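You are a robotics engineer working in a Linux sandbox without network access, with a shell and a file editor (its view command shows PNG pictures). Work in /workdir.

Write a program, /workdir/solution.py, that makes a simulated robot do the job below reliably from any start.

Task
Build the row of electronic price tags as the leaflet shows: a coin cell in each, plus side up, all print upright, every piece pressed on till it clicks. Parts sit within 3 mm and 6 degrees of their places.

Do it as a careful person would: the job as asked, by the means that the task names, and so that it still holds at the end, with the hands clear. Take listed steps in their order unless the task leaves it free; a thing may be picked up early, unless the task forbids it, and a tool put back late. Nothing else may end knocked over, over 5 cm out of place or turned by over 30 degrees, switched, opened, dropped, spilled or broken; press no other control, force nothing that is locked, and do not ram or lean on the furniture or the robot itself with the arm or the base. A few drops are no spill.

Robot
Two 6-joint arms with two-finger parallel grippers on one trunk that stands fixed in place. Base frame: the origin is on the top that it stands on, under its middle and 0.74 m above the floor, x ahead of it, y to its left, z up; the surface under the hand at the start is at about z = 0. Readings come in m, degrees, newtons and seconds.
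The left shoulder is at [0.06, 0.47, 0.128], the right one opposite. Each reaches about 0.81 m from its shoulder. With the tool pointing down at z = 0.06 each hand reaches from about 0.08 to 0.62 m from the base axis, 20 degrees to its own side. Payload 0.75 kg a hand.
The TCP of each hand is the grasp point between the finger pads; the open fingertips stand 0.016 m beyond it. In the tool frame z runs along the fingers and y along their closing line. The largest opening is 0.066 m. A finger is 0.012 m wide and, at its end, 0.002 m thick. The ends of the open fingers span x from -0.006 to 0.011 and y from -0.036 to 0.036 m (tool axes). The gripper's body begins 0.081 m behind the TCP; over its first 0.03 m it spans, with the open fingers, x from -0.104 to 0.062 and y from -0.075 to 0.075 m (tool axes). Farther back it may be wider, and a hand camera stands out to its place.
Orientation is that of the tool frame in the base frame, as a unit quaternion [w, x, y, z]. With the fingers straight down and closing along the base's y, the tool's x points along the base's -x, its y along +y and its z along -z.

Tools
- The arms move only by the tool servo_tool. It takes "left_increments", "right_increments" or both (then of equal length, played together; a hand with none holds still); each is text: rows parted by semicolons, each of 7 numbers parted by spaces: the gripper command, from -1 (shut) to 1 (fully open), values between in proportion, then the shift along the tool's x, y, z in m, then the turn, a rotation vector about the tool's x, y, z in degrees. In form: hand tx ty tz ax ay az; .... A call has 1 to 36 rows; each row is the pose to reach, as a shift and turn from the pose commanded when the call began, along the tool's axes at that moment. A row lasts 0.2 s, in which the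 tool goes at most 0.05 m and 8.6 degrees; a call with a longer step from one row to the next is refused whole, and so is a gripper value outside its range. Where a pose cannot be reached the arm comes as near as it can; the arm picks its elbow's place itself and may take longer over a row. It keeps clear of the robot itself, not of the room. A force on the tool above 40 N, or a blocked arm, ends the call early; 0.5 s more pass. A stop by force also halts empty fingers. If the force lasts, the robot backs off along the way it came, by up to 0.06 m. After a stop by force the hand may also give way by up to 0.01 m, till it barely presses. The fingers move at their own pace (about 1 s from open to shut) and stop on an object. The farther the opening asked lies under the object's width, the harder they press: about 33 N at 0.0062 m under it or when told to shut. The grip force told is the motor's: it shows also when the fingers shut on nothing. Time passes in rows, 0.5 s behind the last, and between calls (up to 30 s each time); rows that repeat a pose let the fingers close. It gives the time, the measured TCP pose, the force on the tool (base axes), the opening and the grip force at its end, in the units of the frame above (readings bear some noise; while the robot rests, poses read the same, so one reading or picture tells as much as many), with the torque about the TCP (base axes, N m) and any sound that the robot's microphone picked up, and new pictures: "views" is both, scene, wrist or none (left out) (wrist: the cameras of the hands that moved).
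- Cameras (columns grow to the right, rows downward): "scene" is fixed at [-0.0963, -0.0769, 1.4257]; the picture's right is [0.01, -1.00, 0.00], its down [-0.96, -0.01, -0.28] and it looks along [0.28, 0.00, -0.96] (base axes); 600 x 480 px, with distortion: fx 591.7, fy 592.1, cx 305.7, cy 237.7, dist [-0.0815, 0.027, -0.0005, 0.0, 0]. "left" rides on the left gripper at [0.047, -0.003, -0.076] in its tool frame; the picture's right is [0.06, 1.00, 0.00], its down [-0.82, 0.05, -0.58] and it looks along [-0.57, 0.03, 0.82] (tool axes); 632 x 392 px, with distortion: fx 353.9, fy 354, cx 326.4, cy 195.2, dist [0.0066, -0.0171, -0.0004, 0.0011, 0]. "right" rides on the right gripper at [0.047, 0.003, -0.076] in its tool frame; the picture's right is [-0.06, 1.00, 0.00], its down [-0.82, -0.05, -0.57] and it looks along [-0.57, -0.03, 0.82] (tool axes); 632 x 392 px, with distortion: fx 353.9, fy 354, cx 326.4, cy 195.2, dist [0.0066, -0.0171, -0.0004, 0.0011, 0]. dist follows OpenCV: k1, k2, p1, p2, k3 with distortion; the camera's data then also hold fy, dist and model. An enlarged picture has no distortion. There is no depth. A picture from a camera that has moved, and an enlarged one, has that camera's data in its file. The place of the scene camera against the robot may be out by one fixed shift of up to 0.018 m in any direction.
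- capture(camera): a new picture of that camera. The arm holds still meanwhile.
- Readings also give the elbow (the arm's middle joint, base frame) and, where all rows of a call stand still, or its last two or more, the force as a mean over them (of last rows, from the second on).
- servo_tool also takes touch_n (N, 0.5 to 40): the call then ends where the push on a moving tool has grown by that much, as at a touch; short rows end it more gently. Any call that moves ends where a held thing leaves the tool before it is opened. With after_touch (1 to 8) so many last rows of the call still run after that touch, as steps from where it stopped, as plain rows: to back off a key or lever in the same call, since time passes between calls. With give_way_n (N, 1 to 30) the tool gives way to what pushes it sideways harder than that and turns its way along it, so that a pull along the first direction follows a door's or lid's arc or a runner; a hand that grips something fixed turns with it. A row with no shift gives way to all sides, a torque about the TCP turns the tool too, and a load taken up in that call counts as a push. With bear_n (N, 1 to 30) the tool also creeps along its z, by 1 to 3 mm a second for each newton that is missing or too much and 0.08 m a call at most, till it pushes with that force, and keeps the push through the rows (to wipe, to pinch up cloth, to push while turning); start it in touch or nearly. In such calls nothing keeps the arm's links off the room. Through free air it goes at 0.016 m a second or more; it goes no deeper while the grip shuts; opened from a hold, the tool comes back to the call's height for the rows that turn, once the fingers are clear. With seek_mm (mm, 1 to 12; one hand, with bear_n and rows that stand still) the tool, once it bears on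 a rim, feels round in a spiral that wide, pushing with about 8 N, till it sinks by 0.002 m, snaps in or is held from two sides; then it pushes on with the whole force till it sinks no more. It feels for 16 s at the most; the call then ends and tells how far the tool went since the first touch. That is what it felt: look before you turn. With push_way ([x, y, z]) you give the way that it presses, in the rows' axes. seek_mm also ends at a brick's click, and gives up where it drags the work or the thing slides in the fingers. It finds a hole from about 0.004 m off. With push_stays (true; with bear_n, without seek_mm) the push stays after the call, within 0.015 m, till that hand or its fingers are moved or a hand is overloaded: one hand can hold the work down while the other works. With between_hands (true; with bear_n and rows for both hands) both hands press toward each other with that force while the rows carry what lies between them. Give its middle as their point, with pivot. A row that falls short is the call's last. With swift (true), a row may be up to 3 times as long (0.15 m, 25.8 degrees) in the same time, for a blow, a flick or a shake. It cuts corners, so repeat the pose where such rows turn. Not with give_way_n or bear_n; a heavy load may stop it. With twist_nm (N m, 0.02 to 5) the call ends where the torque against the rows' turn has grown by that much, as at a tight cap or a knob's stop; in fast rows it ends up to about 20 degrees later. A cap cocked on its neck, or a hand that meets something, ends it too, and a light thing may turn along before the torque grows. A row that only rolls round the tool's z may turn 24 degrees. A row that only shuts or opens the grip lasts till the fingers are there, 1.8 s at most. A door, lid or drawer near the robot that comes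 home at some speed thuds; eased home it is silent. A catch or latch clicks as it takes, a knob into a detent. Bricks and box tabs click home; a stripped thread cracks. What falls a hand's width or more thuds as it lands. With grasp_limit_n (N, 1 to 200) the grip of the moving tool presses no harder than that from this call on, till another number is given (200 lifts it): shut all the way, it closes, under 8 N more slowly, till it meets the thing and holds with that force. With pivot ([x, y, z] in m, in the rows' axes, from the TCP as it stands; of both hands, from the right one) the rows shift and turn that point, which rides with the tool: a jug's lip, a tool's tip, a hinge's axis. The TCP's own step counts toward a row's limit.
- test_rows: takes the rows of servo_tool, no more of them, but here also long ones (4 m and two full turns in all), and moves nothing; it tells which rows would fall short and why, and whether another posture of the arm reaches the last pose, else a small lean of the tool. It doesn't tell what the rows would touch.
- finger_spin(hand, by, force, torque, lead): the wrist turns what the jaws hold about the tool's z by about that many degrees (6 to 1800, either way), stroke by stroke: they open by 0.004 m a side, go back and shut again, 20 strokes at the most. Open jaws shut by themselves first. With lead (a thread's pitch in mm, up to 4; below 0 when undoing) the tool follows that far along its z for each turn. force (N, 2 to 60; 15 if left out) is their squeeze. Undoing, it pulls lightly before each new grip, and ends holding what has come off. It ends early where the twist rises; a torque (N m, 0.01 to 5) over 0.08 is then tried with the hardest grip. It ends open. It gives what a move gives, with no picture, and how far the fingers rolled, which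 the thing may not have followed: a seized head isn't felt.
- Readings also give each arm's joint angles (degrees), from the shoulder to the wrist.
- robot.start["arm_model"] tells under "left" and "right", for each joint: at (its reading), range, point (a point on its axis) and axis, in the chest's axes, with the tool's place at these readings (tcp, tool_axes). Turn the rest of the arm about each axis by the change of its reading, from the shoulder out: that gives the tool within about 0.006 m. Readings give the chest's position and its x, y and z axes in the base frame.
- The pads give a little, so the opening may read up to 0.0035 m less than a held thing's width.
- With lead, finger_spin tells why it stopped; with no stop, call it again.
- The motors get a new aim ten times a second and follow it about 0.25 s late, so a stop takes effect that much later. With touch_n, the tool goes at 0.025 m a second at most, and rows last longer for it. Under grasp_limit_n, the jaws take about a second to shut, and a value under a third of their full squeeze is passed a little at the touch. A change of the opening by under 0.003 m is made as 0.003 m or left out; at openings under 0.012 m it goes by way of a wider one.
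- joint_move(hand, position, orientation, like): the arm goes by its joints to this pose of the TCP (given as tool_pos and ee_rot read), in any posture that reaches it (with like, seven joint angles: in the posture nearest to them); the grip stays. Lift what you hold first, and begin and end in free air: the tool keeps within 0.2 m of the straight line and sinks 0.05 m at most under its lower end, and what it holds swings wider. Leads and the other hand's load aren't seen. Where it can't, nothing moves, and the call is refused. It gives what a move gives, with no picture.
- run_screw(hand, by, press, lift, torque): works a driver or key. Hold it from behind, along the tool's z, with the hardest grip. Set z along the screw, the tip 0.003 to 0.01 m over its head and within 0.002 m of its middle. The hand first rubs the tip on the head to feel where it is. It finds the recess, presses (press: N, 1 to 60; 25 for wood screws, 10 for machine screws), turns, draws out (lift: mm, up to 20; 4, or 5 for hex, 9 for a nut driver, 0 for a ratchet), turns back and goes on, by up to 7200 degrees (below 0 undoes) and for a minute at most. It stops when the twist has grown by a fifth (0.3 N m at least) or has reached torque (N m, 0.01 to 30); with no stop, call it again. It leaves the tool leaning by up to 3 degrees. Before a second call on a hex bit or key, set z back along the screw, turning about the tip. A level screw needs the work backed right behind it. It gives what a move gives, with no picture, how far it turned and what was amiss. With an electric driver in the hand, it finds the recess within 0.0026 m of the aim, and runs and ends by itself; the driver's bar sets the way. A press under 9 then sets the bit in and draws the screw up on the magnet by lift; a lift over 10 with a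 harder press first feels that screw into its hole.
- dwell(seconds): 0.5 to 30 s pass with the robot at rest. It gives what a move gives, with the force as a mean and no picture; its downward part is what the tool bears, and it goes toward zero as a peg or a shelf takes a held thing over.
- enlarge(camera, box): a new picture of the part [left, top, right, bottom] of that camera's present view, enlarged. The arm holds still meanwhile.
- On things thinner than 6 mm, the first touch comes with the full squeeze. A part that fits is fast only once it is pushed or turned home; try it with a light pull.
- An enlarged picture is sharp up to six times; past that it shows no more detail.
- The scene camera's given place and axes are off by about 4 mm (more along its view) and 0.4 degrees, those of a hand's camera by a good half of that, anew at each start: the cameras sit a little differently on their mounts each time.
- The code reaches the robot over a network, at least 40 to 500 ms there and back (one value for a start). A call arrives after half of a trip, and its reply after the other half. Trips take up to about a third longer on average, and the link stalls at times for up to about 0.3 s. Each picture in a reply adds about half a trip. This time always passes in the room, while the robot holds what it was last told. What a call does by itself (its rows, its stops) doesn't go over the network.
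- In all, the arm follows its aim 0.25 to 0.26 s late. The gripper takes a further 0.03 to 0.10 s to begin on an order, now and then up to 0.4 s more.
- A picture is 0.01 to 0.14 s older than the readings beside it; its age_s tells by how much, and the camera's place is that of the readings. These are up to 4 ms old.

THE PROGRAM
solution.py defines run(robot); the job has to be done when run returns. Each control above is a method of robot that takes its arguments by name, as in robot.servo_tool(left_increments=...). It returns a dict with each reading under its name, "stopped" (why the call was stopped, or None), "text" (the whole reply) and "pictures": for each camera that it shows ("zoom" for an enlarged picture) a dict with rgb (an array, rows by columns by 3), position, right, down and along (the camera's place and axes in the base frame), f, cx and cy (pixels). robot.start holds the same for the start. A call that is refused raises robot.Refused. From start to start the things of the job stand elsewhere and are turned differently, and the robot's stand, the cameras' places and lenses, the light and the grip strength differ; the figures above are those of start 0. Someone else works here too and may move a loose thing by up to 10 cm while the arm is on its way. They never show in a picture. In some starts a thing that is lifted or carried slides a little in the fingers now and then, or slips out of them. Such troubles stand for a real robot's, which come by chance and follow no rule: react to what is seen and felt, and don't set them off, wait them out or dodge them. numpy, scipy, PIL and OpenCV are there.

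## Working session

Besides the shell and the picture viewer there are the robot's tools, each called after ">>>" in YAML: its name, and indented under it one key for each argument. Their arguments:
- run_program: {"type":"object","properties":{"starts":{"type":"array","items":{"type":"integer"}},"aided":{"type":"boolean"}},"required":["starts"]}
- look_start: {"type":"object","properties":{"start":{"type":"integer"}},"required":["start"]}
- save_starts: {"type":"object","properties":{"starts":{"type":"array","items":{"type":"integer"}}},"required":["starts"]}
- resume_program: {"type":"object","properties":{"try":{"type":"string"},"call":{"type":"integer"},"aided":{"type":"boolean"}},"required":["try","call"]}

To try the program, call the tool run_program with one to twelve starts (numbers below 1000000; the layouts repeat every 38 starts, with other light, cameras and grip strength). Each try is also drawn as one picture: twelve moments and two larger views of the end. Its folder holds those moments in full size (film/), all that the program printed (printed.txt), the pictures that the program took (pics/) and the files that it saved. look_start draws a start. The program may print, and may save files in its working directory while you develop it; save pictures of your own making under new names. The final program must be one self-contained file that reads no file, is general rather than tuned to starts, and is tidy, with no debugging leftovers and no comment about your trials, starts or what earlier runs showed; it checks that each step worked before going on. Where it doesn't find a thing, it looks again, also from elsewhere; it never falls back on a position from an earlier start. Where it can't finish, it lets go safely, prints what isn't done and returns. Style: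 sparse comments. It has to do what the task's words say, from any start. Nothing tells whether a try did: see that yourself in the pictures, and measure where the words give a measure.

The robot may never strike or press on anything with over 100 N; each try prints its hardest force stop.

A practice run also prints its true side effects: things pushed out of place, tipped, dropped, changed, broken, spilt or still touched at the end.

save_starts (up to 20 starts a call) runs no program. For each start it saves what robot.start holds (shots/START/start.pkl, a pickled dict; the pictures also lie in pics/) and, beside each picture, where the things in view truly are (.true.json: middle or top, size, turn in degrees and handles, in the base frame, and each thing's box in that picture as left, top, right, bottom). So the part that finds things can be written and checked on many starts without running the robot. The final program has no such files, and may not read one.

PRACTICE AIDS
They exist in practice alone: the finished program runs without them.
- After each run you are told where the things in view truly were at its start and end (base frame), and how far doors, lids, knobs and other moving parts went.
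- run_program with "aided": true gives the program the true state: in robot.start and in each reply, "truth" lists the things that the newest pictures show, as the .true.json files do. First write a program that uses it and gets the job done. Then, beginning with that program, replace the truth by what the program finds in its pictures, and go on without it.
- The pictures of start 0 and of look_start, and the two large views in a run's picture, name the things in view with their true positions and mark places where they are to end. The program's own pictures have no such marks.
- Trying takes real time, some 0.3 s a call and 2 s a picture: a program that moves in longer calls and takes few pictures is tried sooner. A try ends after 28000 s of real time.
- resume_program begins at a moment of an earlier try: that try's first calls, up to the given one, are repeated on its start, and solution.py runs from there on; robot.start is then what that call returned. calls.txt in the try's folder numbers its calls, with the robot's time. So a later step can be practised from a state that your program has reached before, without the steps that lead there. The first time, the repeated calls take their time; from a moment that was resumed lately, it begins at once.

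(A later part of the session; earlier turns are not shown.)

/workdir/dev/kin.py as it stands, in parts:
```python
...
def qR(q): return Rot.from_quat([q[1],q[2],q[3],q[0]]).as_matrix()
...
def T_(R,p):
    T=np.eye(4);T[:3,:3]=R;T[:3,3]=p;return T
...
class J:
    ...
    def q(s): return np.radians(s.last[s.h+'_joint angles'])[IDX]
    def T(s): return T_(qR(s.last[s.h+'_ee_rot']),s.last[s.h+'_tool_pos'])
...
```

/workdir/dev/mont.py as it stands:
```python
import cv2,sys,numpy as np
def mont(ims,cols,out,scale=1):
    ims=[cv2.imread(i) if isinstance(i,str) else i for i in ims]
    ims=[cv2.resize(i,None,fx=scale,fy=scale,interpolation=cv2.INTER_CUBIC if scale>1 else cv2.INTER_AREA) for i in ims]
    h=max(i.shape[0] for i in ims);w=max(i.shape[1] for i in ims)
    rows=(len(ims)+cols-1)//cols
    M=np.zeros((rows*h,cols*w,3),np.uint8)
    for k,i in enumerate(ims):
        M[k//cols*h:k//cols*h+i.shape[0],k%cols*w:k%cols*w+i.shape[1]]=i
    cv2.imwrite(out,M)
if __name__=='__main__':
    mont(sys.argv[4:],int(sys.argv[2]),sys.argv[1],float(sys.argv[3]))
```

View /workdir/dev/m.png

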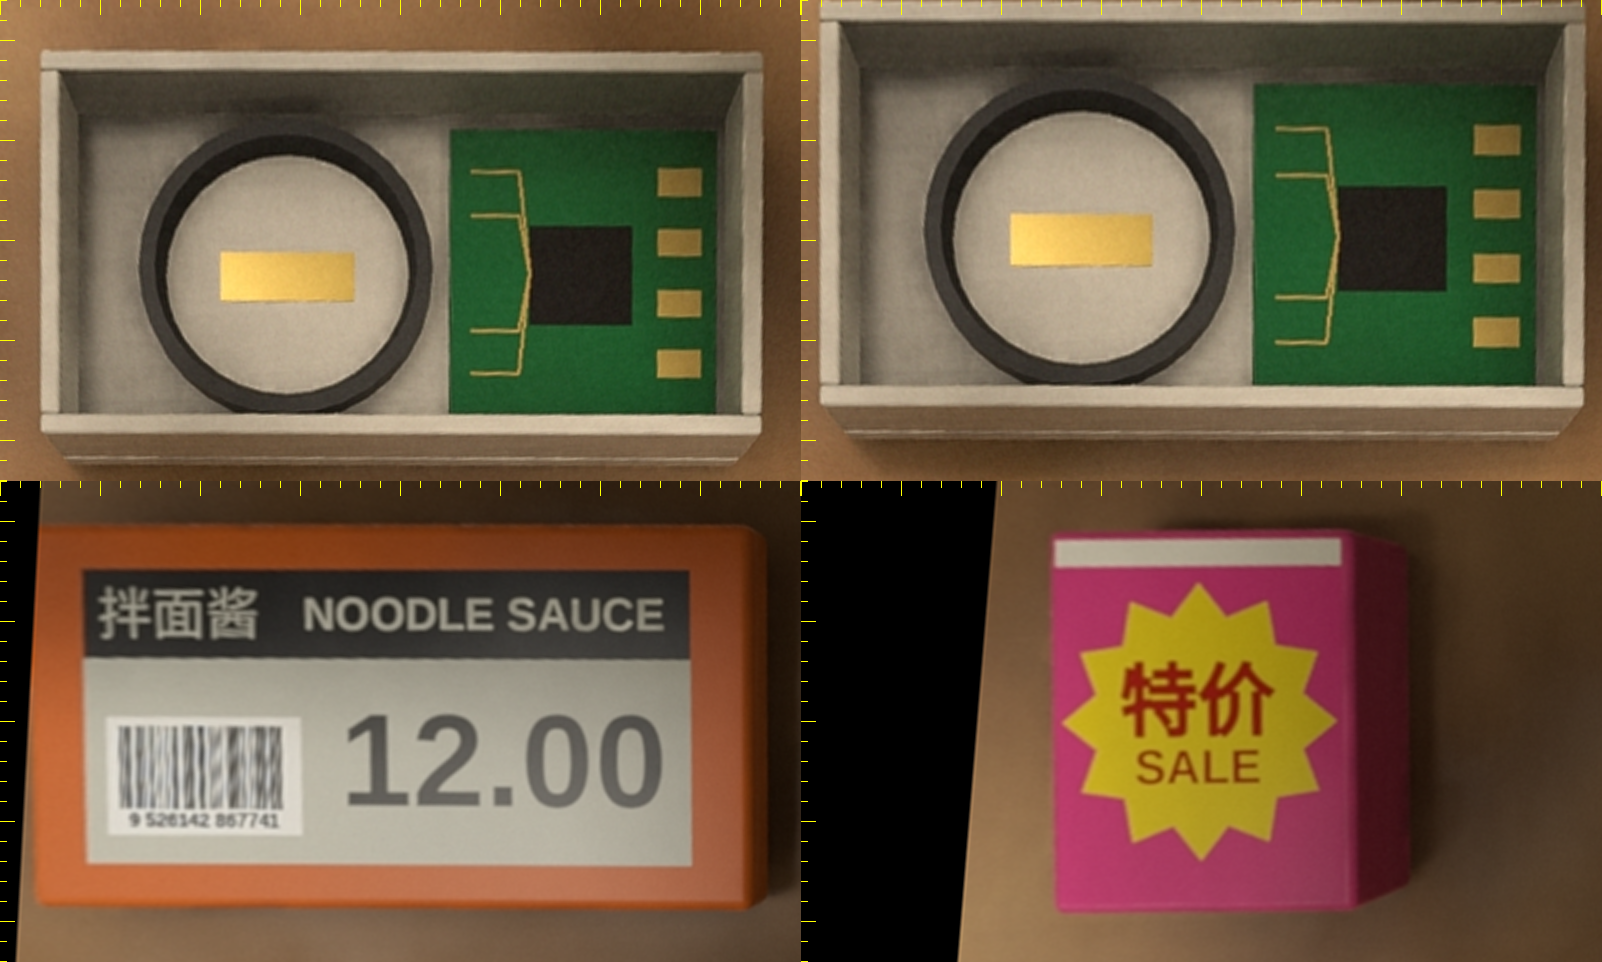

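```bash
cd /workdir; cat > dev/a3.py <<'E'
from kin import *
import cv2
from mont import mont
np.set_printoptions(suppress=True,precision=4,linewidth=200)
ims=[]
for s in range(38):
    d=pickle.load(open(f'shots/{s}/start.pkl','rb'))
    for h in('left','right'):
        p=d['pictures'][h];T=T_(qR(d[h+'_ee_rot']),d[h+'_tool_pos'])
        C=np.linalg.inv(T)@T_(np.c_[p['right'],p['down'],p['along']],p['position'])
        if s<9 or s>34: print(s,h,p['rgb'].shape,p['f'],p['cx'],p['cy'],p['dist'],C[:3,3],C[:3,2],C[:3,0].round(2),T[:3,3])
        if s in(2,5,7,8,9,10,12,13,14,16):ims.append(p['rgb'][...,::-1])
mont(ims,4,'dev/m.png',0.75)
E
python3 dev/a3.py
```

```text
0 left (392, 632, 3) 353.9 326.4 195.2 [ 0.0066 -0.0171 -0.0004  0.0011  0.    ] [ 0.0483 -0.0025 -0.0752] [-0.5743  0.0324  0.8181] [0.06 1.   0.  ] [0.3469 0.0579 0.2059]
0 right (392, 632, 3) 353.9 326.4 195.2 [ 0.0066 -0.0171 -0.0004  0.0011  0.    ] [ 0.0479  0.0034 -0.0753] [-0.573  -0.0349  0.8188] [-0.06  1.    0.  ] [ 0.2697 -0.229   0.3328]
1 left (392, 632, 3) 353.9 326.4 195.2 [ 0.0066 -0.0171 -0.0004  0.0011  0.    ] [ 0.0477 -0.0018 -0.0753] [-0.574   0.0338  0.8181] [ 0.06  1.   -0.  ] [0.396  0.4689 0.2638]
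1 right (392, 632, 3) 353.9 326.4 195.2 [ 0.0066 -0.0171 -0.0004  0.0011  0.    ] [ 0.0473  0.0038 -0.0754] [-0.5739 -0.0348  0.8182] [-0.06  1.   -0.  ] [ 0.3135 -0.404   0.2695]
2 left (392, 632, 3) 353.9 326.4 195.2 [ 0.0066 -0.0171 -0.0004  0.0011  0.    ] [ 0.0481 -0.0034 -0.0752] [-0.5734  0.033   0.8186] [0.06 1.   0.  ] [ 0.2873 -0.0104  0.207 ]
2 right (392, 632, 3) 353.9 326.4 195.2 [ 0.0066 -0.0171 -0.0004  0.0011  0.    ] [ 0.0485  0.0024 -0.0749] [-0.5741 -0.035   0.8181] [-0.06  1.    0.  ] [ 0.274  -0.2247  0.3183]
3 left (392, 632, 3) 353.9 326.4 195.2 [ 0.0066 -0.0171 -0.0004  0.0011  0.    ] [ 0.0475 -0.0039 -0.0749] [-0.5738  0.0351  0.8182] [ 0.06  1.   -0.  ] [0.2871 0.0176 0.2069]
3 right (392, 632, 3) 353.9 326.4 195.2 [ 0.0066 -0.0171 -0.0004  0.0011  0.    ] [ 0.0476  0.0024 -0.0748] [-0.5737 -0.0343  0.8183] [-0.06  1.   -0.  ] [ 0.3773 -0.3412  0.2595]
4 left (392, 632, 3) 353.9 326.4 195.2 [ 0.0066 -0.0171 -0.0004  0.0011  0.    ] [ 0.0475 -0.0022 -0.0752] [-0.576   0.0324  0.8168] [0.06 1.   0.  ] [0.3953 0.472  0.2337]
4 right (392, 632, 3) 353.9 326.4 195.2 [ 0.0066 -0.0171 -0.0004  0.0011  0.    ] [ 0.0467  0.0034 -0.0751] [-0.575  -0.0365  0.8174] [-0.06  1.   -0.  ] [ 0.3769 -0.4179  0.2398]
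5 left (392, 632, 3) 353.9 326.4 195.2 [ 0.0066 -0.0171 -0.0004  0.0011  0.    ] [ 0.0466 -0.0041 -0.0751] [-0.5746  0.0331  0.8177] [0.06 1.   0.  ] [0.3954 0.4695 0.2479]
5 right (392, 632, 3) 353.9 326.4 195.2 [ 0.0066 -0.0171 -0.0004  0.0011  0.    ] [ 0.0476  0.0017 -0.0752] [-0.5751 -0.0343  0.8173] [-0.06  1.   -0.  ] [ 0.3166 -0.4509  0.2543]
6 left (392, 632, 3) 353.9 326.4 195.2 [ 0.0066 -0.0171 -0.0004  0.0011  0.    ] [ 0.0463 -0.0019 -0.0751] [-0.5749  0.034   0.8175] [0.06 1.   0.  ] [0.3946 0.4686 0.202 ]
6 right (392, 632, 3) 353.9 326.4 195.2 [ 0.0066 -0.0171 -0.0004  0.0011  0.    ] [ 0.0462  0.0033 -0.0754] [-0.5744 -0.035   0.8178] [-0.06  1.    0.  ] [ 0.3162 -0.2746  0.3094]
7 left (392, 632, 3) 353.9 326.4 195.2 [ 0.0066 -0.0171 -0.0004  0.0011  0.    ] [ 0.0457 -0.0035 -0.0752] [-0.5749  0.0335  0.8176] [0.06 1.   0.  ] [0.3474 0.0547 0.2073]
7 right (392, 632, 3) 353.9 326.4 195.2 [ 0.0066 -0.0171 -0.0004  0.0011  0.    ] [ 0.0462  0.0021 -0.075 ] [-0.575  -0.0349  0.8174] [-0.06  1.    0.  ] [ 0.3108 -0.281   0.3359]
8 left (392, 632, 3) 353.9 326.4 195.2 [ 0.0066 -0.0171 -0.0004  0.0011  0.    ] [ 0.0486 -0.0021 -0.0751] [-0.5733  0.0348  0.8187] [ 0.06  1.   -0.  ] [0.3468 0.0625 0.206 ]
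8 right (392, 632, 3) 353.9 326.4 195.2 [ 0.0066 -0.0171 -0.0004  0.0011  0.    ] [ 0.0476  0.0038 -0.0751] [-0.5728 -0.0338  0.819 ] [-0.06  1.   -0.  ] [ 0.3064 -0.1761  0.285 ]
35 left (392, 632, 3) 353.9 326.4 195.2 [ 0.0066 -0.0171 -0.0004  0.0011  0.    ] [ 0.0463 -0.0044 -0.075 ] [-0.5746  0.0353  0.8177] [0.06 1.   0.  ] [0.3955 0.4706 0.2575]
35 right (392, 632, 3) 353.9 326.4 195.2 [ 0.0066 -0.0171 -0.0004  0.0011  0.    ] [ 0.0468  0.0015 -0.0752] [-0.5741 -0.0336  0.818 ] [-0.06  1.   -0.  ] [ 0.3832 -0.4104  0.2649]
36 left (392, 632, 3) 353.9 326.4 195.2 [ 0.0066 -0.0171 -0.0004  0.0011  0.    ] [ 0.0463 -0.0037 -0.0752] [-0.5758  0.0323  0.8169] [0.06 1.   0.  ] [0.2871 0.0135 0.206 ]
36 right (392, 632, 3) 353.9 326.4 195.2 [ 0.0066 -0.0171 -0.0004  0.0011  0.    ] [ 0.0467  0.0015 -0.0752] [-0.5751 -0.0352  0.8173] [-0.06  1.    0.  ] [ 0.3111 -0.2807  0.3377]
37 left (392, 632, 3) 353.9 326.4 195.2 [ 0.0066 -0.0171 -0.0004  0.0011  0.    ] [ 0.0457 -0.0028 -0.0752] [-0.573   0.0359  0.8188] [ 0.06  1.   -0.  ] [0.3463 0.0641 0.2059]
37 right (392, 632, 3) 353.9 326.4 195.2 [ 0.0066 -0.0171 -0.0004  0.0011  0.    ] [ 0.0458  0.002  -0.0752] [-0.5733 -0.0322  0.8188] [-0.06  1.   -0.  ] [ 0.3014 -0.1835  0.2483]
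```

View /workdir/dev/m.png

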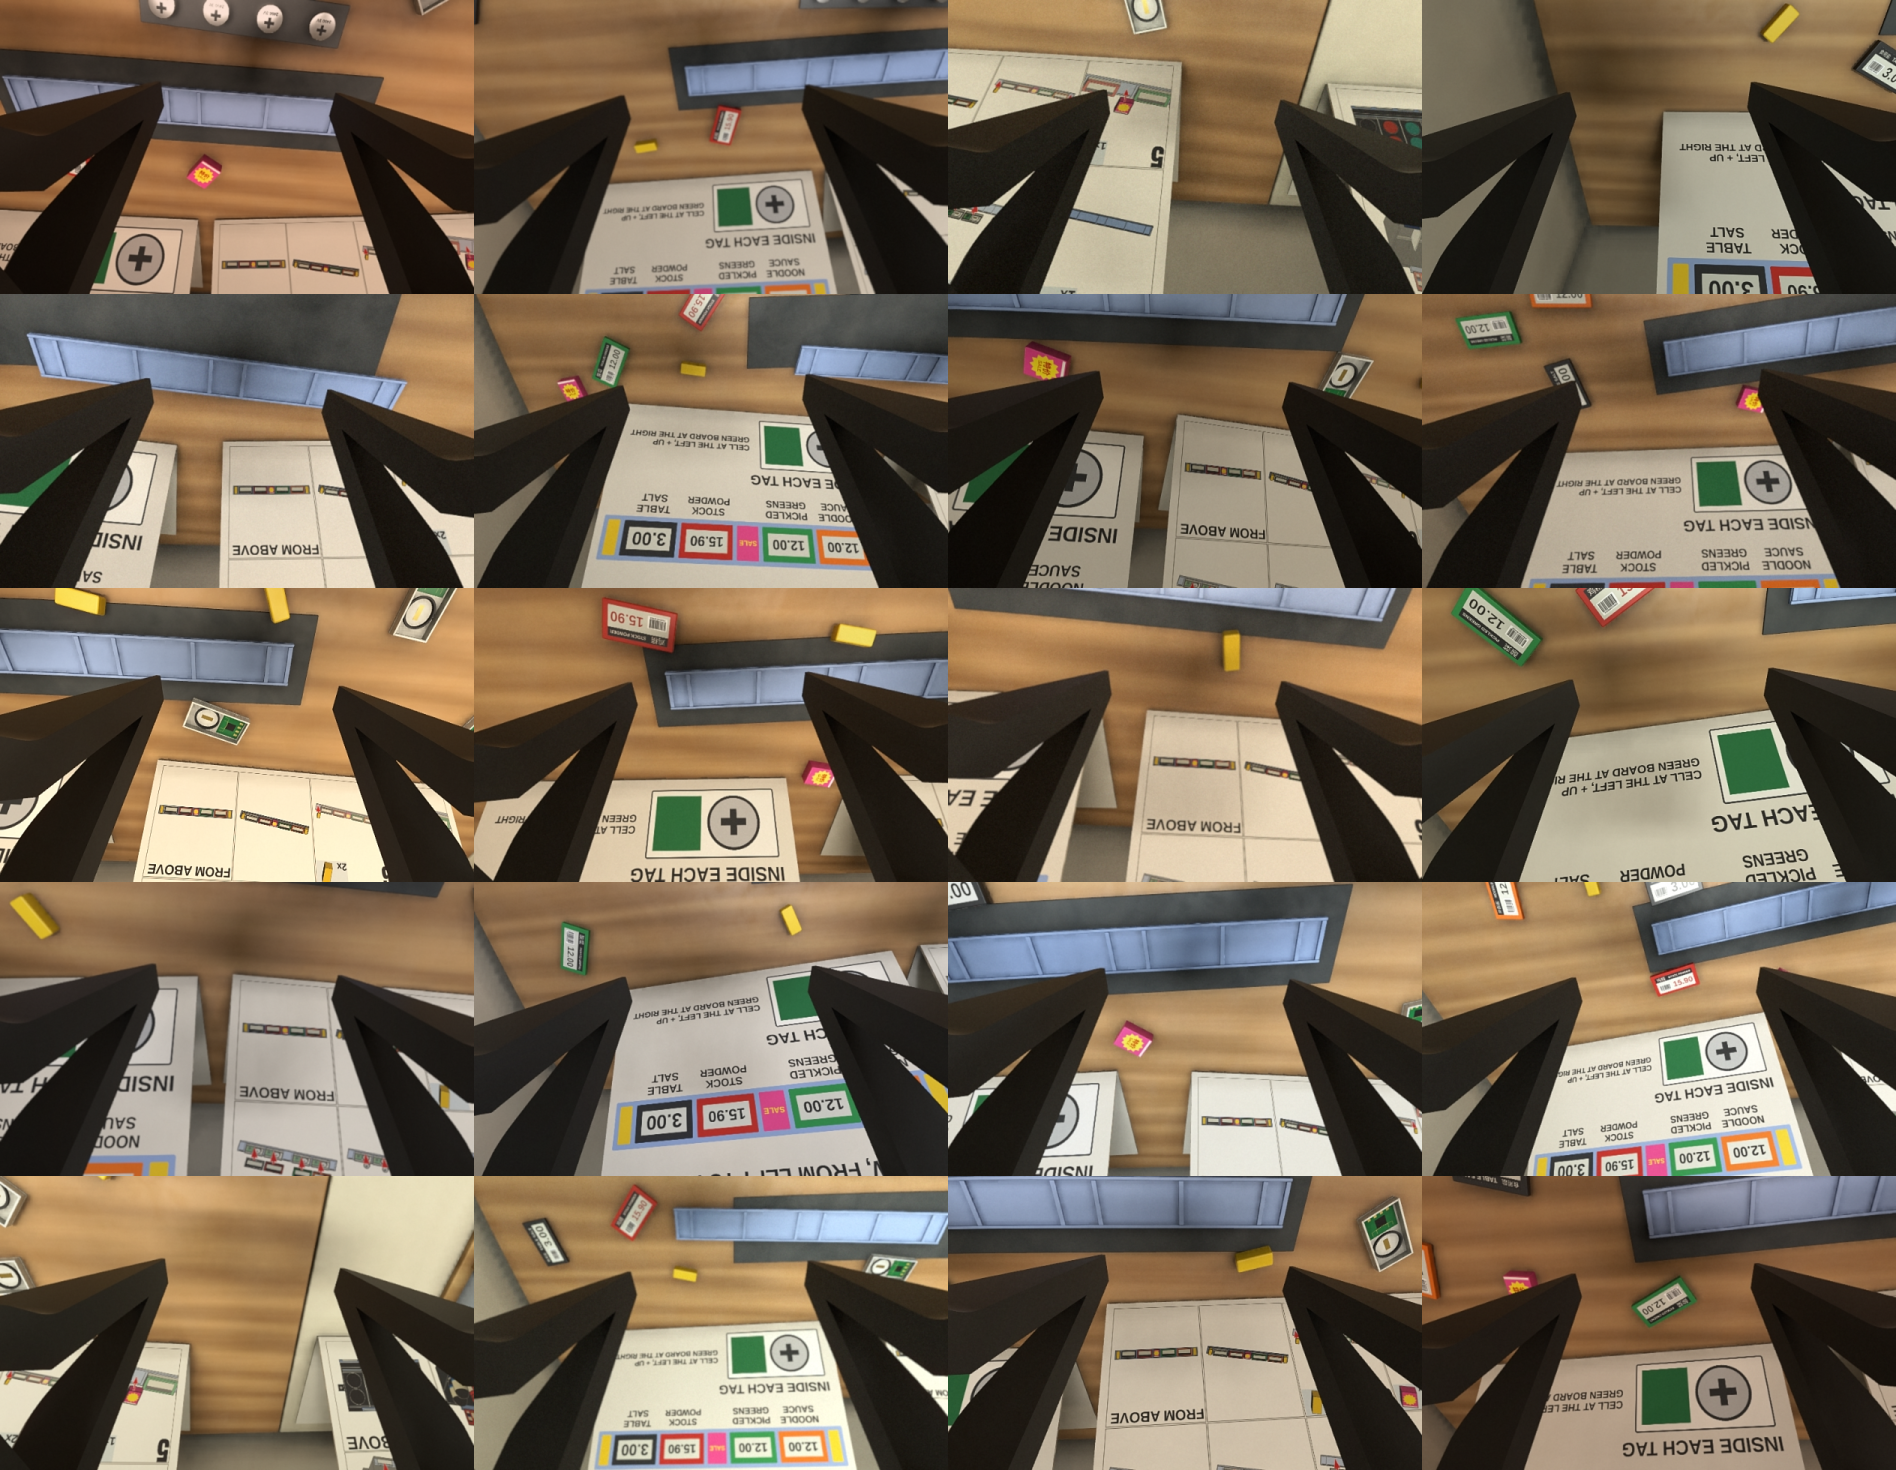

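```bash
cd /workdir; cat > dev/a4.py <<'E'
from kin import *
import cv2
from mont import mont
np.set_printoptions(suppress=True,precision=4,linewidth=200)
# all start pictures warped onto a virtual nominal camera through the plane of the tips, then the median
K=np.array([[353.9,0,316],[0,353.9,196],[0,0,1]])
a=np.radians(35);Rv=np.array([[0,1,0],[-np.cos(a),0,-np.sin(a)],[-np.sin(a),0,np.cos(a)]]).T;pv=np.array([.047,0,-.075])
u,v=np.meshgrid(np.arange(0,632,.5),np.arange(0,392,.5))
D=np.stack([(u-316)/353.9,(v-196)/353.9,u*0+1],-1)@Rv.T
acc=[]
for s in range(38):
    d=pickle.load(open(f'shots/{s}/start.pkl','rb'))
    for h in('left','right'):
        p=d['pictures'][h];T=T_(qR(d[h+'_ee_rot']),d[h+'_tool_pos'])
        C=np.linalg.inv(T)@T_(np.c_[p['right'],p['down'],p['along']],p['position'])
        P=pv+D*((.008-pv[0])/D[...,:1]).clip(0,.11)
        Q=(P-C[:3,3])@C[:3,:3]
        im=cv2.remap(p['rgb'][...,::-1],(Q[...,0]/Q[...,2]*p['f']+p['cx']).astype('f4'),(Q[...,1]/Q[...,2]*p['f']+p['cy']).astype('f4'),cv2.INTER_LINEAR,borderMode=cv2.BORDER_REPLICATE)
        acc+= [im,im[:,::-1]]
m=np.median(np.array(acc)[:,:,:632],0)
m=(255*(m/255)**.5).astype('u1')
for x in range(0,632,40): cv2.putText(m,str(x//2),(x,12),0,.35,(255,0,0));m[:,x:x+1][::8]=(255,0,0)
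for y in range(0,784,40): cv2.putText(m,str(y//2),(0,y),0,.35,(255,0,0));m[y,::8]=(255,0,0)
log=pickle.load(open('runs/005_start1/log.pkl','rb'))
g=[l['r']['pictures']['left']['rgb'][...,::-1] for l in log if l['tag']=='grip']
g=[(255*(i/255)**.45).astype('u1') for i in (g[1],g[4])]
mont([m,np.vstack(g)],2,'dev/m.png',1.4)
E
python3 dev/a4.py
```

```text
(no output)
```

View /workdir/dev/m.png

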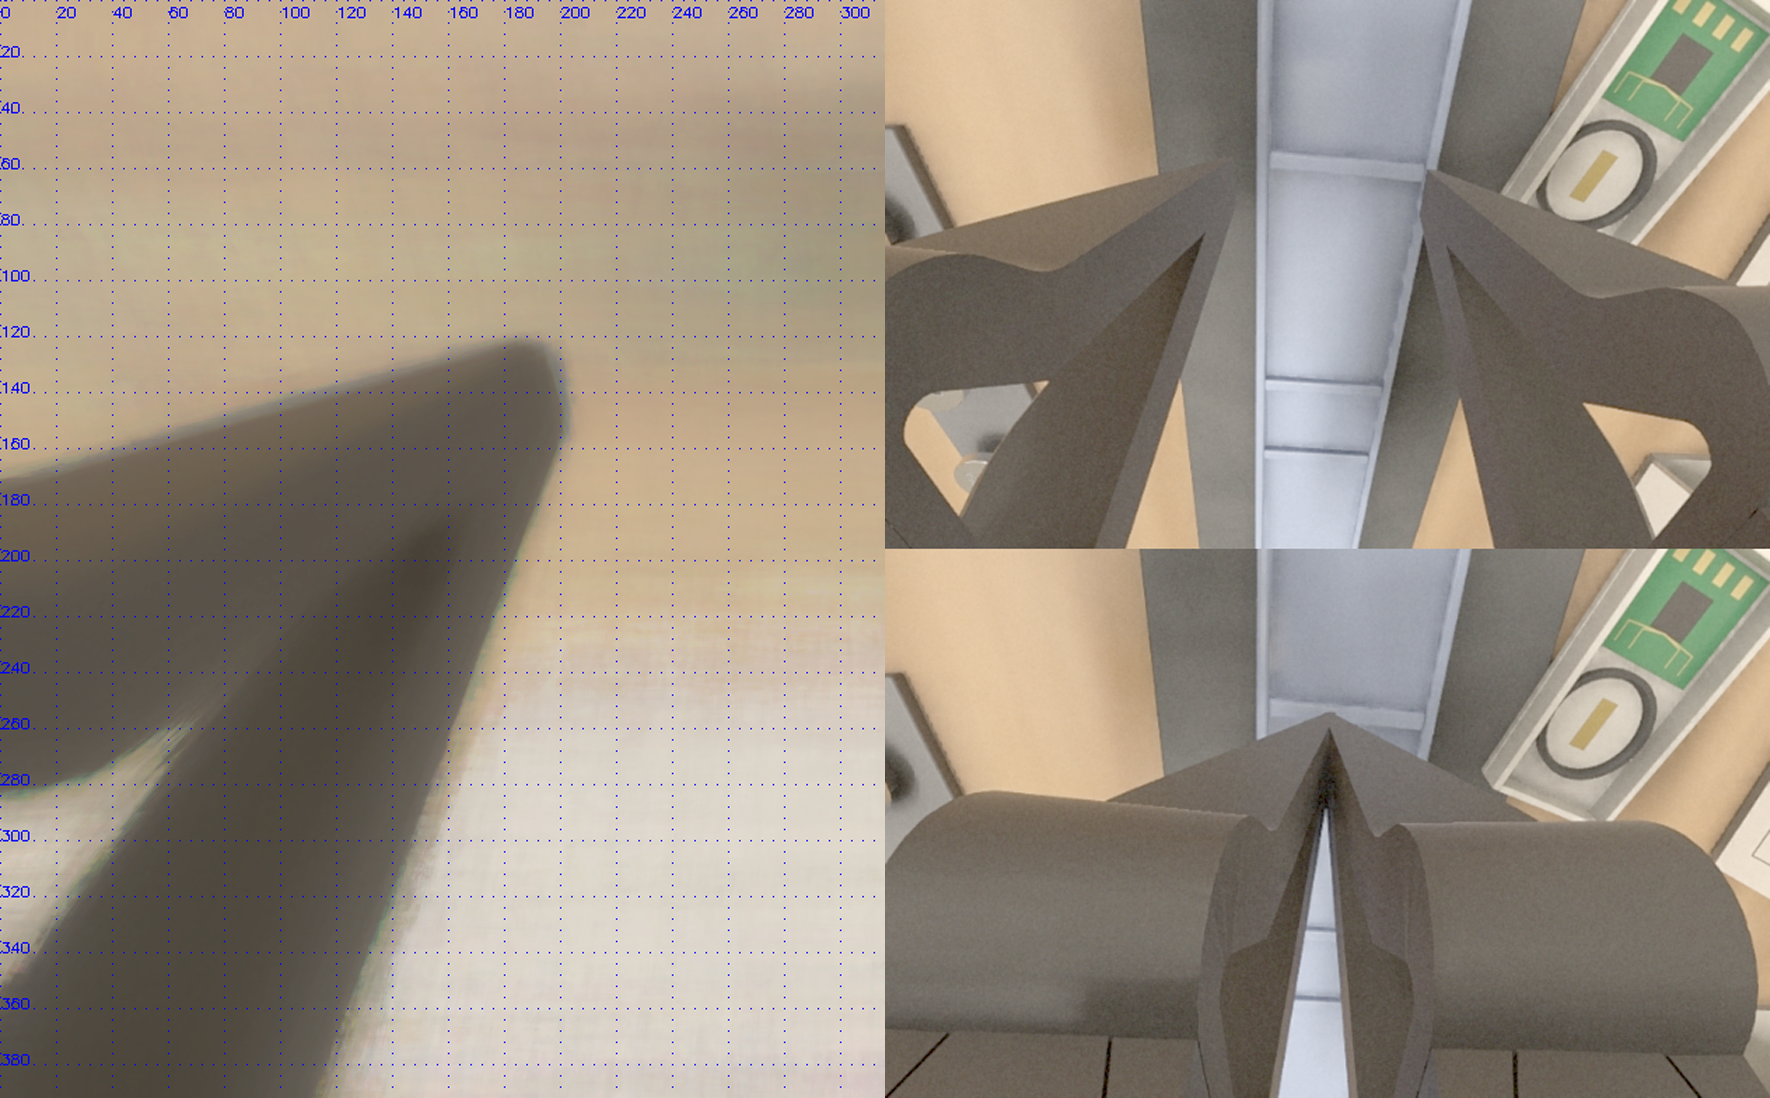

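```bash
mkdir -p /workdir/src; cd /workdir; cat > src/a_base.py <<'E'
"""Builds the row of electronic price tags with two arms and their hand cameras."""
import cv2
import numpy as np
from scipy import ndimage
from scipy.spatial.transform import Rotation

MM = 0.001
DEG = np.pi / 180
EX, EY, EZ = np.eye(3)
RNG = np.random.default_rng(0)


# ---------------------------------------------------------------- poses

def rot(v):
    return Rotation.from_rotvec(v).as_matrix()


def rotvec(R):
    return Rotation.from_matrix(R[:3, :3]).as_rotvec()


def pose(p=(0, 0, 0), R=None):
    T = np.eye(4)
    T[:3, 3] = p
    if R is not None:
        T[:3, :3] = R
    return T


def flat(x, y, z=0.0, yaw=0.0):
    return pose((x, y, z), rot(EZ * yaw))


def inv(T):
    return pose(-T[:3, :3].T @ T[:3, 3], T[:3, :3].T)


def apply(T, P):
    return np.asarray(P) @ T[:3, :3].T + T[:3, 3]


def twist(x):
    return pose(x[:3], rot(x[3:]))


def offset(A, B):
    """Shift and turn from A to B in A's axes."""
    D = inv(A) @ B
    return np.r_[D[:3, 3], rotvec(D)]


def raised(T, dz):
    return pose(EZ * dz) @ T


def yaw_of(T):
    return np.arctan2(T[1, 0], T[0, 0])


def tilt_of(T):
    return np.arccos(np.clip(T[2, 2], -1, 1))


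def wrap(a):
    return (a + np.pi) % (2 * np.pi) - np.pi


def spread(xy, z, tilt, yaw):
    return np.array([xy * MM, xy * MM, z * MM, tilt * DEG, tilt * DEG, yaw * DEG])


norm = np.linalg.norm
E
cat > src/b_models.py <<'E'


# ---------------------------------------------------------------- shapes of the parts
# Part frame: origin under the middle, x to the row's right, y to the print's top. Sizes in mm.

COLOUR = {k: np.array(v, float) for k, v in dict(
    wood=(180, 130, 82), mat=(60, 60, 57), stand=(88, 86, 82), paper=(215, 203, 185),
    rib=(140, 150, 182), floor=(118, 127, 156), white=(200, 192, 172), tray=(172, 164, 148),
    ring=(50, 48, 48), board=(38, 108, 52), chip=(38, 34, 32), gold=(215, 175, 75),
    screen=(185, 183, 163), header=(58, 56, 54), steel=(165, 155, 140), pink=(210, 70, 128),
    yellow=(220, 184, 48), orange=(215, 108, 42), green=(52, 135, 66), red=(180, 42, 36),
    black=(52, 51, 50)).items()}
SIDE_SHADE = 0.62


def box(x0, x1, y0, y1, z0, z1, colour):
    return np.array([x0, y0, z0]) * MM, np.array([x1, y1, z1]) * MM, None, colour


def tube(x, inner, outer, z0, z1, colour):
    return box(x - outer, x + outer, -outer, outer, z0, z1, colour)[:2] + (inner * MM, colour)


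def frame(hx, hy, wall, z0, z1, colour):
    return [box(-hx, hx, hy - wall, hy, z0, z1, colour), box(-hx, hx, -hy, wall - hy, z0, z1, colour),
            box(-hx, wall - hx, -hy, hy, z0, z1, colour), box(hx - wall, hx, -hy, hy, z0, z1, colour)]


class Shape:
    """Upright boxes and tubes, with points along their edges."""

    def __init__(self, solids):
        self.solids = solids
        self.lo = np.array([s[0] for s in solids])
        self.hi = np.array([s[1] for s in solids])
        self.colours = np.array([COLOUR[s[3]] for s in solids])
        self.size = self.hi.max(0) - self.lo.min(0)
        edges = [e for s in solids for e in self.edges_of(*s[:3])]
        self.points = np.vstack([e[0] for e in edges])
        self.tangents = np.vstack([e[1] for e in edges])

    @staticmethod
    def edges_of(lo, hi, inner):
        levels = (lo[2], hi[2]) if hi[2] - lo[2] > 1.2 * MM else (hi[2],)
        if inner is not None:
            a = np.arange(48) * np.pi / 24
            c, s, mid = np.cos(a), np.sin(a), (lo + hi) / 2
            for r in {inner, (hi[0] - lo[0]) / 2} - {0}:
                for z in levels:
                    yield np.c_[mid[0] + r * c, mid[1] + r * s, z + 0 * a], np.c_[-s, c, 0 * a]
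            return
        for k in range(3):
            n = int((hi[k] - lo[k]) / (1.7 * MM))
            if n < 4:
                continue
            along = np.linspace(lo[k], hi[k], n + 2)[1:-1]
            ends = [(lo[0], hi[0]), (lo[1], hi[1]), levels]
            ends[k] = (0,)
            for corner in [(x, y, z) for x in ends[0] for y in ends[1] for z in ends[2]]:
                t = np.eye(3)[k]
                yield corner + along[:, None] * t, np.tile(t, (n, 1))

    def shifted(self, p):
        return [(lo + p, hi + p, inner, colour) for lo, hi, inner, colour in self.solids]

    def cast(self, origin, rays):
        """Distance and colour of each ray's first hit; inf where it misses."""
        rays = np.where(np.abs(rays) < 1e-9, 1e-9, rays)
        best, colour = np.full(len(rays), np.inf), np.zeros((len(rays), 3))
        recip = 1 / rays.T
        for (lo, hi, inner, _), tint in zip(self.solids, self.colours):
            a, b = (lo - origin)[:, None] * recip, (hi - origin)[:, None] * recip
            near, far = np.minimum(a, b), np.maximum(a, b)
            enter, leave = near.max(0), far.min(0)
            if inner is not None:
                o, d2 = (origin - (lo + hi) / 2)[:2], (rays[:, :2] ** 2).sum(1)
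                mid = -(rays[:, :2] @ o) / d2
                miss2 = o @ o - mid ** 2 * d2
                half, hole = (np.sqrt(np.maximum(r * r - miss2, 0) / d2) for r in ((hi[0] - lo[0]) / 2, inner))
                enter, leave = np.maximum(near[2], mid - half), np.minimum(far[2], mid + half)
                enter = np.where(np.abs(enter - mid) < hole, mid + hole, enter)
            hit = (enter < leave) & (enter > 0) & (enter < best)
            best[hit] = enter[hit]
            colour[hit] = tint * np.where(enter[hit] > near[2][hit], SIDE_SHADE, 1.0)[:, None]
        return best, colour


def front_shape(colour):
    return Shape([box(-36, 36, -19, 19, FRONT_LIP, 9, colour), box(-33.8, 33.8, -16.8, 16.8, 0, FRONT_LIP, colour),
                  box(-30.3, 30.3, -14.7, 6, 9, 9.1, "screen"), box(-30.3, 30.3, 6, 14.7, 9, 9.1, "header")])


FRONT_LIP = 3.0
RING_X = -12.0
TAG_X = (-135.0, -57.0, 57.0, 135.0)
STOP_X = (-185.0, 185.0)
RIB_X = [s * x for x in (18, 96, 174, 196) for s in (-1, 1)]
RAIL_FLOOR = 3.0
CELL_X = (-75.0, -25.0, 25.0, 75.0)
STAND_TOP = 13.0
FRONTS = ("orange", "green", "red", "black")
SHAPES = {
    "rail": Shape([box(-198.4, 198.4, -22.4, 22.4, 0, RAIL_FLOOR, "floor"),
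                   box(-198.4, 198.4, 19.6, 22.4, 0, 7, "rib"), box(-198.4, 198.4, -22.4, -19.6, 0, 7, "rib")]
                  + [box(x - 2.4, x + 2.4, -19.6, 19.6, RAIL_FLOOR, 6, "rib") for x in RIB_X]),
    "back": Shape(frame(36, 19, 1.8, 0, 11, "white")
                  + [box(-34.2, 34.2, -17.2, 17.2, 0, 2, "tray"), tube(RING_X, 12.9, 15.2, 2, 5, "ring"),
                     box(RING_X - 7, RING_X + 7, -2.5, 2.5, 2, 2.3, "gold"), box(5.3, 33.3, -15.5, 15.5, 2, 3.2, "board"),
                     box(13.7, 24.5, -5.2, 5.2, 3.2, 3.3, "chip")]),
    "cell": Shape([tube(0, 0, 12.25, 0, 5, "steel")]),
    "stand": Shape([box(-100, 100, -20, 20, 0, 4, "stand")]),
    "flag": Shape([box(-15, 15, -19, 19, 0, 16, "pink"), box(-14.3, 14.3, 15.4, 18.2, 16, 16.1, "white")]),
    "stop": Shape([box(-8, 8, -19, 19, 0, 16, "yellow")]),
    **{colour: front_shape(colour) for colour in FRONTS},
}
E
cat > src/c_fit.py <<'E'


# ---------------------------------------------------------------- fitting shapes to a picture

TIP = np.array([0.003, 0, 0.016])
# One finger's outline in the tool frame, y counted from its pad.
FINGER = np.array([[-13, 0, -52], [-1.9, 0, 16], [8.3, 0, 16], [8.5, 2, 16], [13.7, 24.7, -19.5],
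                   [17, 26, -19.5], [17, 90, -19.5], [-13, 90, -52]]) * MM


def finger_outlines(gap):
    return [(FINGER + EY * gap / 2) * (1, side, 1) for side in (1, -1)]


class View:
    """A hand camera's picture. Poses in it are in the tool frame."""

    def __init__(self, picture, mount, gap):
        self.rgb = picture["rgb"].astype(np.float32)
        self.f = np.array([picture["f"], picture.get("fy", picture["f"])])
        self.centre = np.array([picture["cx"], picture["cy"]])
        self.dist = np.array(picture.get("dist", np.zeros(5)), float)
        self.gap = gap
        self.sharp = cv2.GaussianBlur(self.rgb, (0, 0), 0.7)
        self.soft = cv2.GaussianBlur(self.rgb, (0, 0), 2.5) + 8
        self.set_mount(mount)

    def set_mount(self, mount):
        self.mount, self.to_camera = mount, inv(mount)
        hidden = np.zeros(self.rgb.shape[:2], np.uint8)
        for outline in finger_outlines(self.gap):
            Q = apply(self.to_camera, outline)
            cv2.fillPoly(hidden, [np.int32(Q[:, :2] / Q[:, 2:] * self.f + self.centre)], 1)
        hidden[[0, -1]] = hidden[:, [0, -1]] = 1
        self.clear = cv2.distanceTransform(1 - hidden, cv2.DIST_L2, 3)

    def project(self, P):
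        Q = apply(self.to_camera, P)
        z = np.maximum(Q[..., 2], 1e-3)
        x, y = np.clip(Q[..., 0] / z, -1.5, 1.5), np.clip(Q[..., 1] / z, -1.5, 1.5)
        k1, k2, p1, p2, k3 = self.dist
        r2 = x * x + y * y
        k = 1 + r2 * (k1 + r2 * (k2 + r2 * k3))
        return np.stack([x * k + 2 * p1 * x * y + p2 * (r2 + 2 * x * x),
                         y * k + p1 * (r2 + 2 * y * y) + 2 * p2 * x * y], -1) * self.f + self.centre

    @staticmethod
    def read(image, uv):
        return cv2.remap(image, uv.astype(np.float32), None, cv2.INTER_LINEAR)

    def sees(self, uv, margin=4):
        u = np.clip(uv[..., 0], 0, self.clear.shape[1] - 1).astype(int)
        v = np.clip(uv[..., 1], 0, self.clear.shape[0] - 1).astype(int)
        return self.clear[v, u] > margin


def contrast(a, b):
    return 2 * (a - b) / (a + b + 16)


def visible_edges(view, shape, T, others=()):
    """Edge points that show, with the colour steps expected across them over wood and over the mat."""
    P, t = apply(T, shape.points), shape.tangents @ T[:3, :3].T
    eye = view.mount[:3, 3]
    keep = view.sees(view.project(P)) & (norm(P - eye, axis=1) < 0.55)
    P, t, index = P[keep], t[keep], np.flatnonzero(keep)
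    far = norm(P - eye, axis=1)
    ray = (P - eye) / far[:, None]
    across = np.cross(ray, t)
    length = norm(across, axis=1)
    across /= np.maximum(length, 1e-9)[:, None]
    rays = np.vstack([ray + across * px / view.f[0] for px in (0.05, -0.05, 1.5, -1.5)])
    depth, colour = shape.cast(apply(inv(T), eye), rays @ T[:3, :3])
    depth, colour = depth.reshape(4, -1), colour.reshape(4, -1, 3)
    keep = (np.abs(depth[:2].min(0) - far) < 0.5 * MM) & (length > 0.3)
    keep &= (np.abs(colour[0] - colour[1]).sum(1) > 1) & (RNG.random(len(far)) < length * 0.16 / far + 0.15)
    for other, To in others:
        wide = np.vstack([ray + across * px / view.f[0] for px in (4, -4)])
        keep &= other.cast(apply(inv(To), eye), wide @ To[:3, :3])[0].reshape(2, -1).min(0) > far - MM
    steps = []
    for ground in ("wood", "mat"):
        sides = np.where(np.isinf(depth[2:])[..., None], COLOUR[ground] * 0.85, colour[2:])
        steps.append(contrast(sides[0], sides[1]))
    steps = np.stack(steps, 1)
    keep &= norm(steps, axis=2).max(1) > 0.15
    return shape.points[index[keep]], shape.tangents[index[keep]], across[keep] @ T[:3, :3], steps[keep]


class Edges:
    """How well the picture shows each expected edge, at offsets along the edge's normal."""

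    def __init__(self, view, T, points, tangents, across, steps, reach):
        P, R = apply(T, points), T[:3, :3]
        self.uv = uv = view.project(P)
        moves = np.stack([view.project(P + R[:, k] * 1e-5) - uv for k in range(3)], -1) / 1e-5
        along = np.einsum("nik,nk->ni", moves, tangents)
        along /= norm(along, axis=1)[:, None]
        normal = np.c_[-along[:, 1], along[:, 0]]
        pull = np.einsum("ni,nik->nk", normal, moves)
        sign = np.sign((pull * across).sum(1))[:, None]
        self.normal, pull = normal * sign, pull * sign
        self.J = np.c_[pull, np.cross(points, pull)]
        self.reach = reach
        grid = uv[:, None] + np.arange(-reach - 1, reach + 2)[:, None] * self.normal[:, None]
        line = sum(view.read(view.sharp, grid + k * along[:, None]) for k in (-2, 0, 2)) / 3
        slope = line[:, 2:] - line[:, :-2]
        level = view.read(view.soft, grid[:, 1:-1])
        size = norm(steps, axis=2) + 1e-6
        way = steps / size[..., None]
        step = slope / level
        match = np.einsum("nkc,ngc->nkg", step, way)
        stray = np.sqrt(np.maximum((step ** 2).sum(2)[..., None] - match ** 2, 0))
        score = np.clip(match - 0.6 * stray, 0, None) / (0.18 * size[:, None] + 0.03)
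        ground = score.argmax(2)[..., None]
        self.score = np.tanh(score.max(2)) * view.sees(grid[:, 1:-1], 3)
        self.raw = np.take_along_axis(np.einsum("nkc,ngc->nkg", slope, way), ground, 2)[..., 0]

    def peaks(self):
        a, b, c = self.raw[:, :-2], self.raw[:, 1:-1], self.raw[:, 2:]
        is_peak = (b > a) & (b >= c)
        place = np.arange(1 - self.reach, self.reach) + 0.5 * (c - a) / np.where(is_peak, 2 * b - a - c, np.inf)
        return place, self.score[:, 1:-1] * is_peak

    def search(self, root):
        """The best small motion by ever narrower random draws; root is the prior's square root."""
        A, rows = self.J @ root, np.arange(len(self.J))
        drawn, width = np.zeros((1, 6)), np.eye(6) * 1.2
        for count, blur in ((1500, 0.16), (700, 0.1), (500, 0.06), (400, 0.04), (300, 0.02)):
            table = ndimage.maximum_filter1d(self.score, 1 + 2 * int(blur * self.reach), axis=1)
            table = ndimage.gaussian_filter1d(table, 0.7 + blur * self.reach / 2, axis=1)
            table[:, [0, -1]] = 0
            x = np.vstack([drawn, drawn[RNG.integers(len(drawn), size=count)] + RNG.normal(size=(count, 6)) @ width])
            k = np.clip(np.rint(x @ A.T).astype(int) + self.reach, 0, 2 * self.reach)
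            value = table[rows, k].mean(1) - 0.004 * (x ** 2).sum(1)
            drawn = x[np.argsort(-value)[:20]]
            width = np.linalg.cholesky(np.linalg.inv(A.T @ A / len(A) / (blur * self.reach / 2.5) ** 2 + 4 * np.eye(6))).T
        return root @ drawn[0]

    def refine(self, prior, mean):
        place, weight = self.peaks()
        x = np.zeros(6)
        for sigma in (2.2, 1.6, 1.2, 0.9, 0.8, 0.7):
            near = weight * np.exp(-0.5 * ((place - (self.J @ x)[:, None]) / sigma) ** 2)
            total = near.sum(1) + 1e-9
            w = total / (total + 0.15)
            info = self.J.T @ (self.J * w[:, None]) / 2.0
            x = np.linalg.solve(info + prior, self.J.T @ (w * (near * place).sum(1) / total) / 2.0 + prior @ mean)
        self.found = (weight * (np.abs(place - (self.J @ x)[:, None]) < 1.5)).max(1) > 0.25
        return x, info


class Fit:
    """Pose of a shape in a view, near a guess whose spread (about pivot, in the shape's axes) is known."""

    def __init__(self, view, shape, guess, sigma, others=(), pivot=(0, 0, 0)):
        lever = np.eye(6)
        lever[:3, 3:] = np.cross(pivot, np.eye(3)).T
        root = lever * sigma
        prior = np.linalg.inv(root @ root.T)
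        self.T, self.quality, self.count, self.info = guess, 0.0, 0, np.zeros((6, 6))
        for stage in range(4):
            if stage < 3:
                seen = visible_edges(view, shape, self.T, others)
            if len(seen[0]) < 12:
                self.quality = 0.0
                return
            if stage == 0:
                few = [a[::1 + len(a) // 350] for a in seen]
                reach = 2.5 * norm(Edges(view, self.T, *few, 2).J @ root, axis=1).mean()
                x = Edges(view, self.T, *few, int(np.clip(reach, 8, 70))).search(root)
            else:
                self.edges = Edges(view, self.T, *seen, 7)
                x, self.info = self.edges.refine(prior, offset(self.T, guess))
                self.quality, self.count = self.edges.found.mean(), len(seen[0])
            self.T = self.T @ twist(x)
        self.cov = np.linalg.inv(self.info + prior)
E
cat > dev/lib.py <<'E'
import glob,pickle,sys,time,os
_src=''.join(open(f).read() for f in sorted(glob.glob('/workdir/src/[a-y]_*.py')))
open('/tmp/_all.py','w').write(_src)
exec(compile(_src,'/tmp/_all.py','exec'))
from mont import mont
np.set_printoptions(suppress=True,precision=2,linewidth=200)
def qR(q): return Rotation.from_quat([q[1],q[2],q[3],q[0]]).as_matrix()
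def toolT(r,h): return pose(r[h+'_tool_pos'],qR(r[h+'_ee_rot']))
def camT(p): return pose(p['position'],Rotation.from_matrix(np.c_[p['right'],p['down'],p['along']]).as_matrix())
KIND={'tag rail':'rail','coin cell':'cell','end stop':'stop','tag back':'back','sale flag':'flag','noodle sauce tag front':'orange','pickled greens tag front':'green','stock powder tag front':'red','table salt tag front':'black','cell stand':'stand'}
def trueT(t): return flat(t['centre'][0],t['centre'][1],t['centre'][2]-t['size'][2]/2,t['yaw']*DEG)
def overlay(view,fits,S=2):
    im=cv2.resize(view.rgb[...,::-1].clip(0,255).astype('u1'),None,fx=S,fy=S,interpolation=cv2.INTER_CUBIC)
    for f in fits:
        if not hasattr(f,'edges'):continue
        for uv,ok in zip(f.edges.uv,f.edges.found):
            cv2.circle(im,tuple(int(v) for v in ((uv+.5)*S-.5)*8),6,(0,255,0) if ok else (0,0,255),-1,cv2.LINE_AA,3)
    return im
def show(x): return np.r_[x[:3]/MM,x[3:]/DEG]
E
cat > dev/t1.py <<'E'
from lib import *
st,log=pickle.load(open('runs/008_start1/log.pkl','rb'))
ims=[]
for l in log:
    r=l['r'];h=l['h']
    if h not in r.get('pictures',{}):continue
    p=r['pictures'][h];Tt=toolT(r,h);v=View(p,inv(Tt)@camT(p),r[h+'_finger_gap'])
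    t=min([t for t in st['truth'] if t['name']==('tag rail' if l['tag']=='rail' else l['tag'])],key=lambda t:norm(t['centre']-Tt[:3,3]))
    k=KIND[t['name']];T=trueT(t);t0=time.time()
    piv=apply(inv(T),Tt[:3,3])*[1,0,0] if k=='rail' else (0,0,0)
    f=Fit(v,SHAPES[k],inv(Tt)@T,spread(6,6,3,3),pivot=piv)
    print(k,'%.2f'%f.quality,f.count,show(offset(T,Tt@f.T)),show(np.sqrt(np.diag(f.cov))) if f.quality else '','%.2fs'%(time.time()-t0))
    ims.append(overlay(v,[f])[:480,330:950])
mont(ims,3,'dev/m.png')
E
python3 dev/t1.py
```

```text
back 0.85 628 [ 0.32 -7.97 -0.96 -1.61 -2.02 -0.46] [0.13 0.07 0.28 0.5  0.31 0.12] 0.06s
back 0.92 610 [ 2.81 -5.16 -2.13 -0.34 -1.06 -0.38] [0.04 0.1  0.19 0.29 0.47 0.2 ] 0.04s
stop 0.05 76 [  8.56 -10.62   6.42  -0.58   1.09   0.5 ] [0.98 2.02 4.6  1.62 2.48 1.49] 0.01s
cell 0.81 68 [ 2.46 -7.03 -1.59 -2.02 -1.96 -0.01] [0.66 0.17 1.09 1.73 1.62 3.  ] 0.01s
rail 0.91 743 [ 0.89 -6.17  6.96 -0.26 -1.8  -0.33] [0.07 0.1  0.11 0.42 0.08 0.04] 0.06s
rail 0.84 632 [ 4.66  2.1  -9.01  4.43  1.75  0.92] [0.07 0.24 0.94 0.42 0.41 0.11] 0.05s
orange 0.95 322 [-0.01 -0.55 -7.04  0.92 -2.15  0.21] [0.21 0.13 0.4  0.93 0.42 0.14] 0.03s
green 1.00 318 [-3.27  0.9  -5.68  2.78  0.39  0.02] [0.2  0.14 0.39 0.93 0.42 0.14] 0.03s
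black 0.98 275 [ 5.7   1.82 -4.9  -0.56 -1.61  0.68] [0.21 0.15 0.43 1.06 0.48 0.15] 0.03s
red 0.98 323 [-7.35  1.06 -6.47  1.38  1.01  0.21] [0.21 0.14 0.4  0.97 0.43 0.14] 0.03s
flag 0.99 140 [-7.09 -0.64 -7.27  1.1   1.79  0.96] [0.29 0.33 0.52 1.36 0.65 0.52] 0.01s/tmp/_all.py:298: RuntimeWarning: divide by zero encountered in divide
  step = slope / level
/tmp/_all.py:298: RuntimeWarning: invalid value encountered in divide
  step = slope / level
/tmp/_all.py:300: RuntimeWarning: invalid value encountered in subtract
  stray = np.sqrt(np.maximum((step ** 2).sum(2)[..., None] - match ** 2, 0))
```

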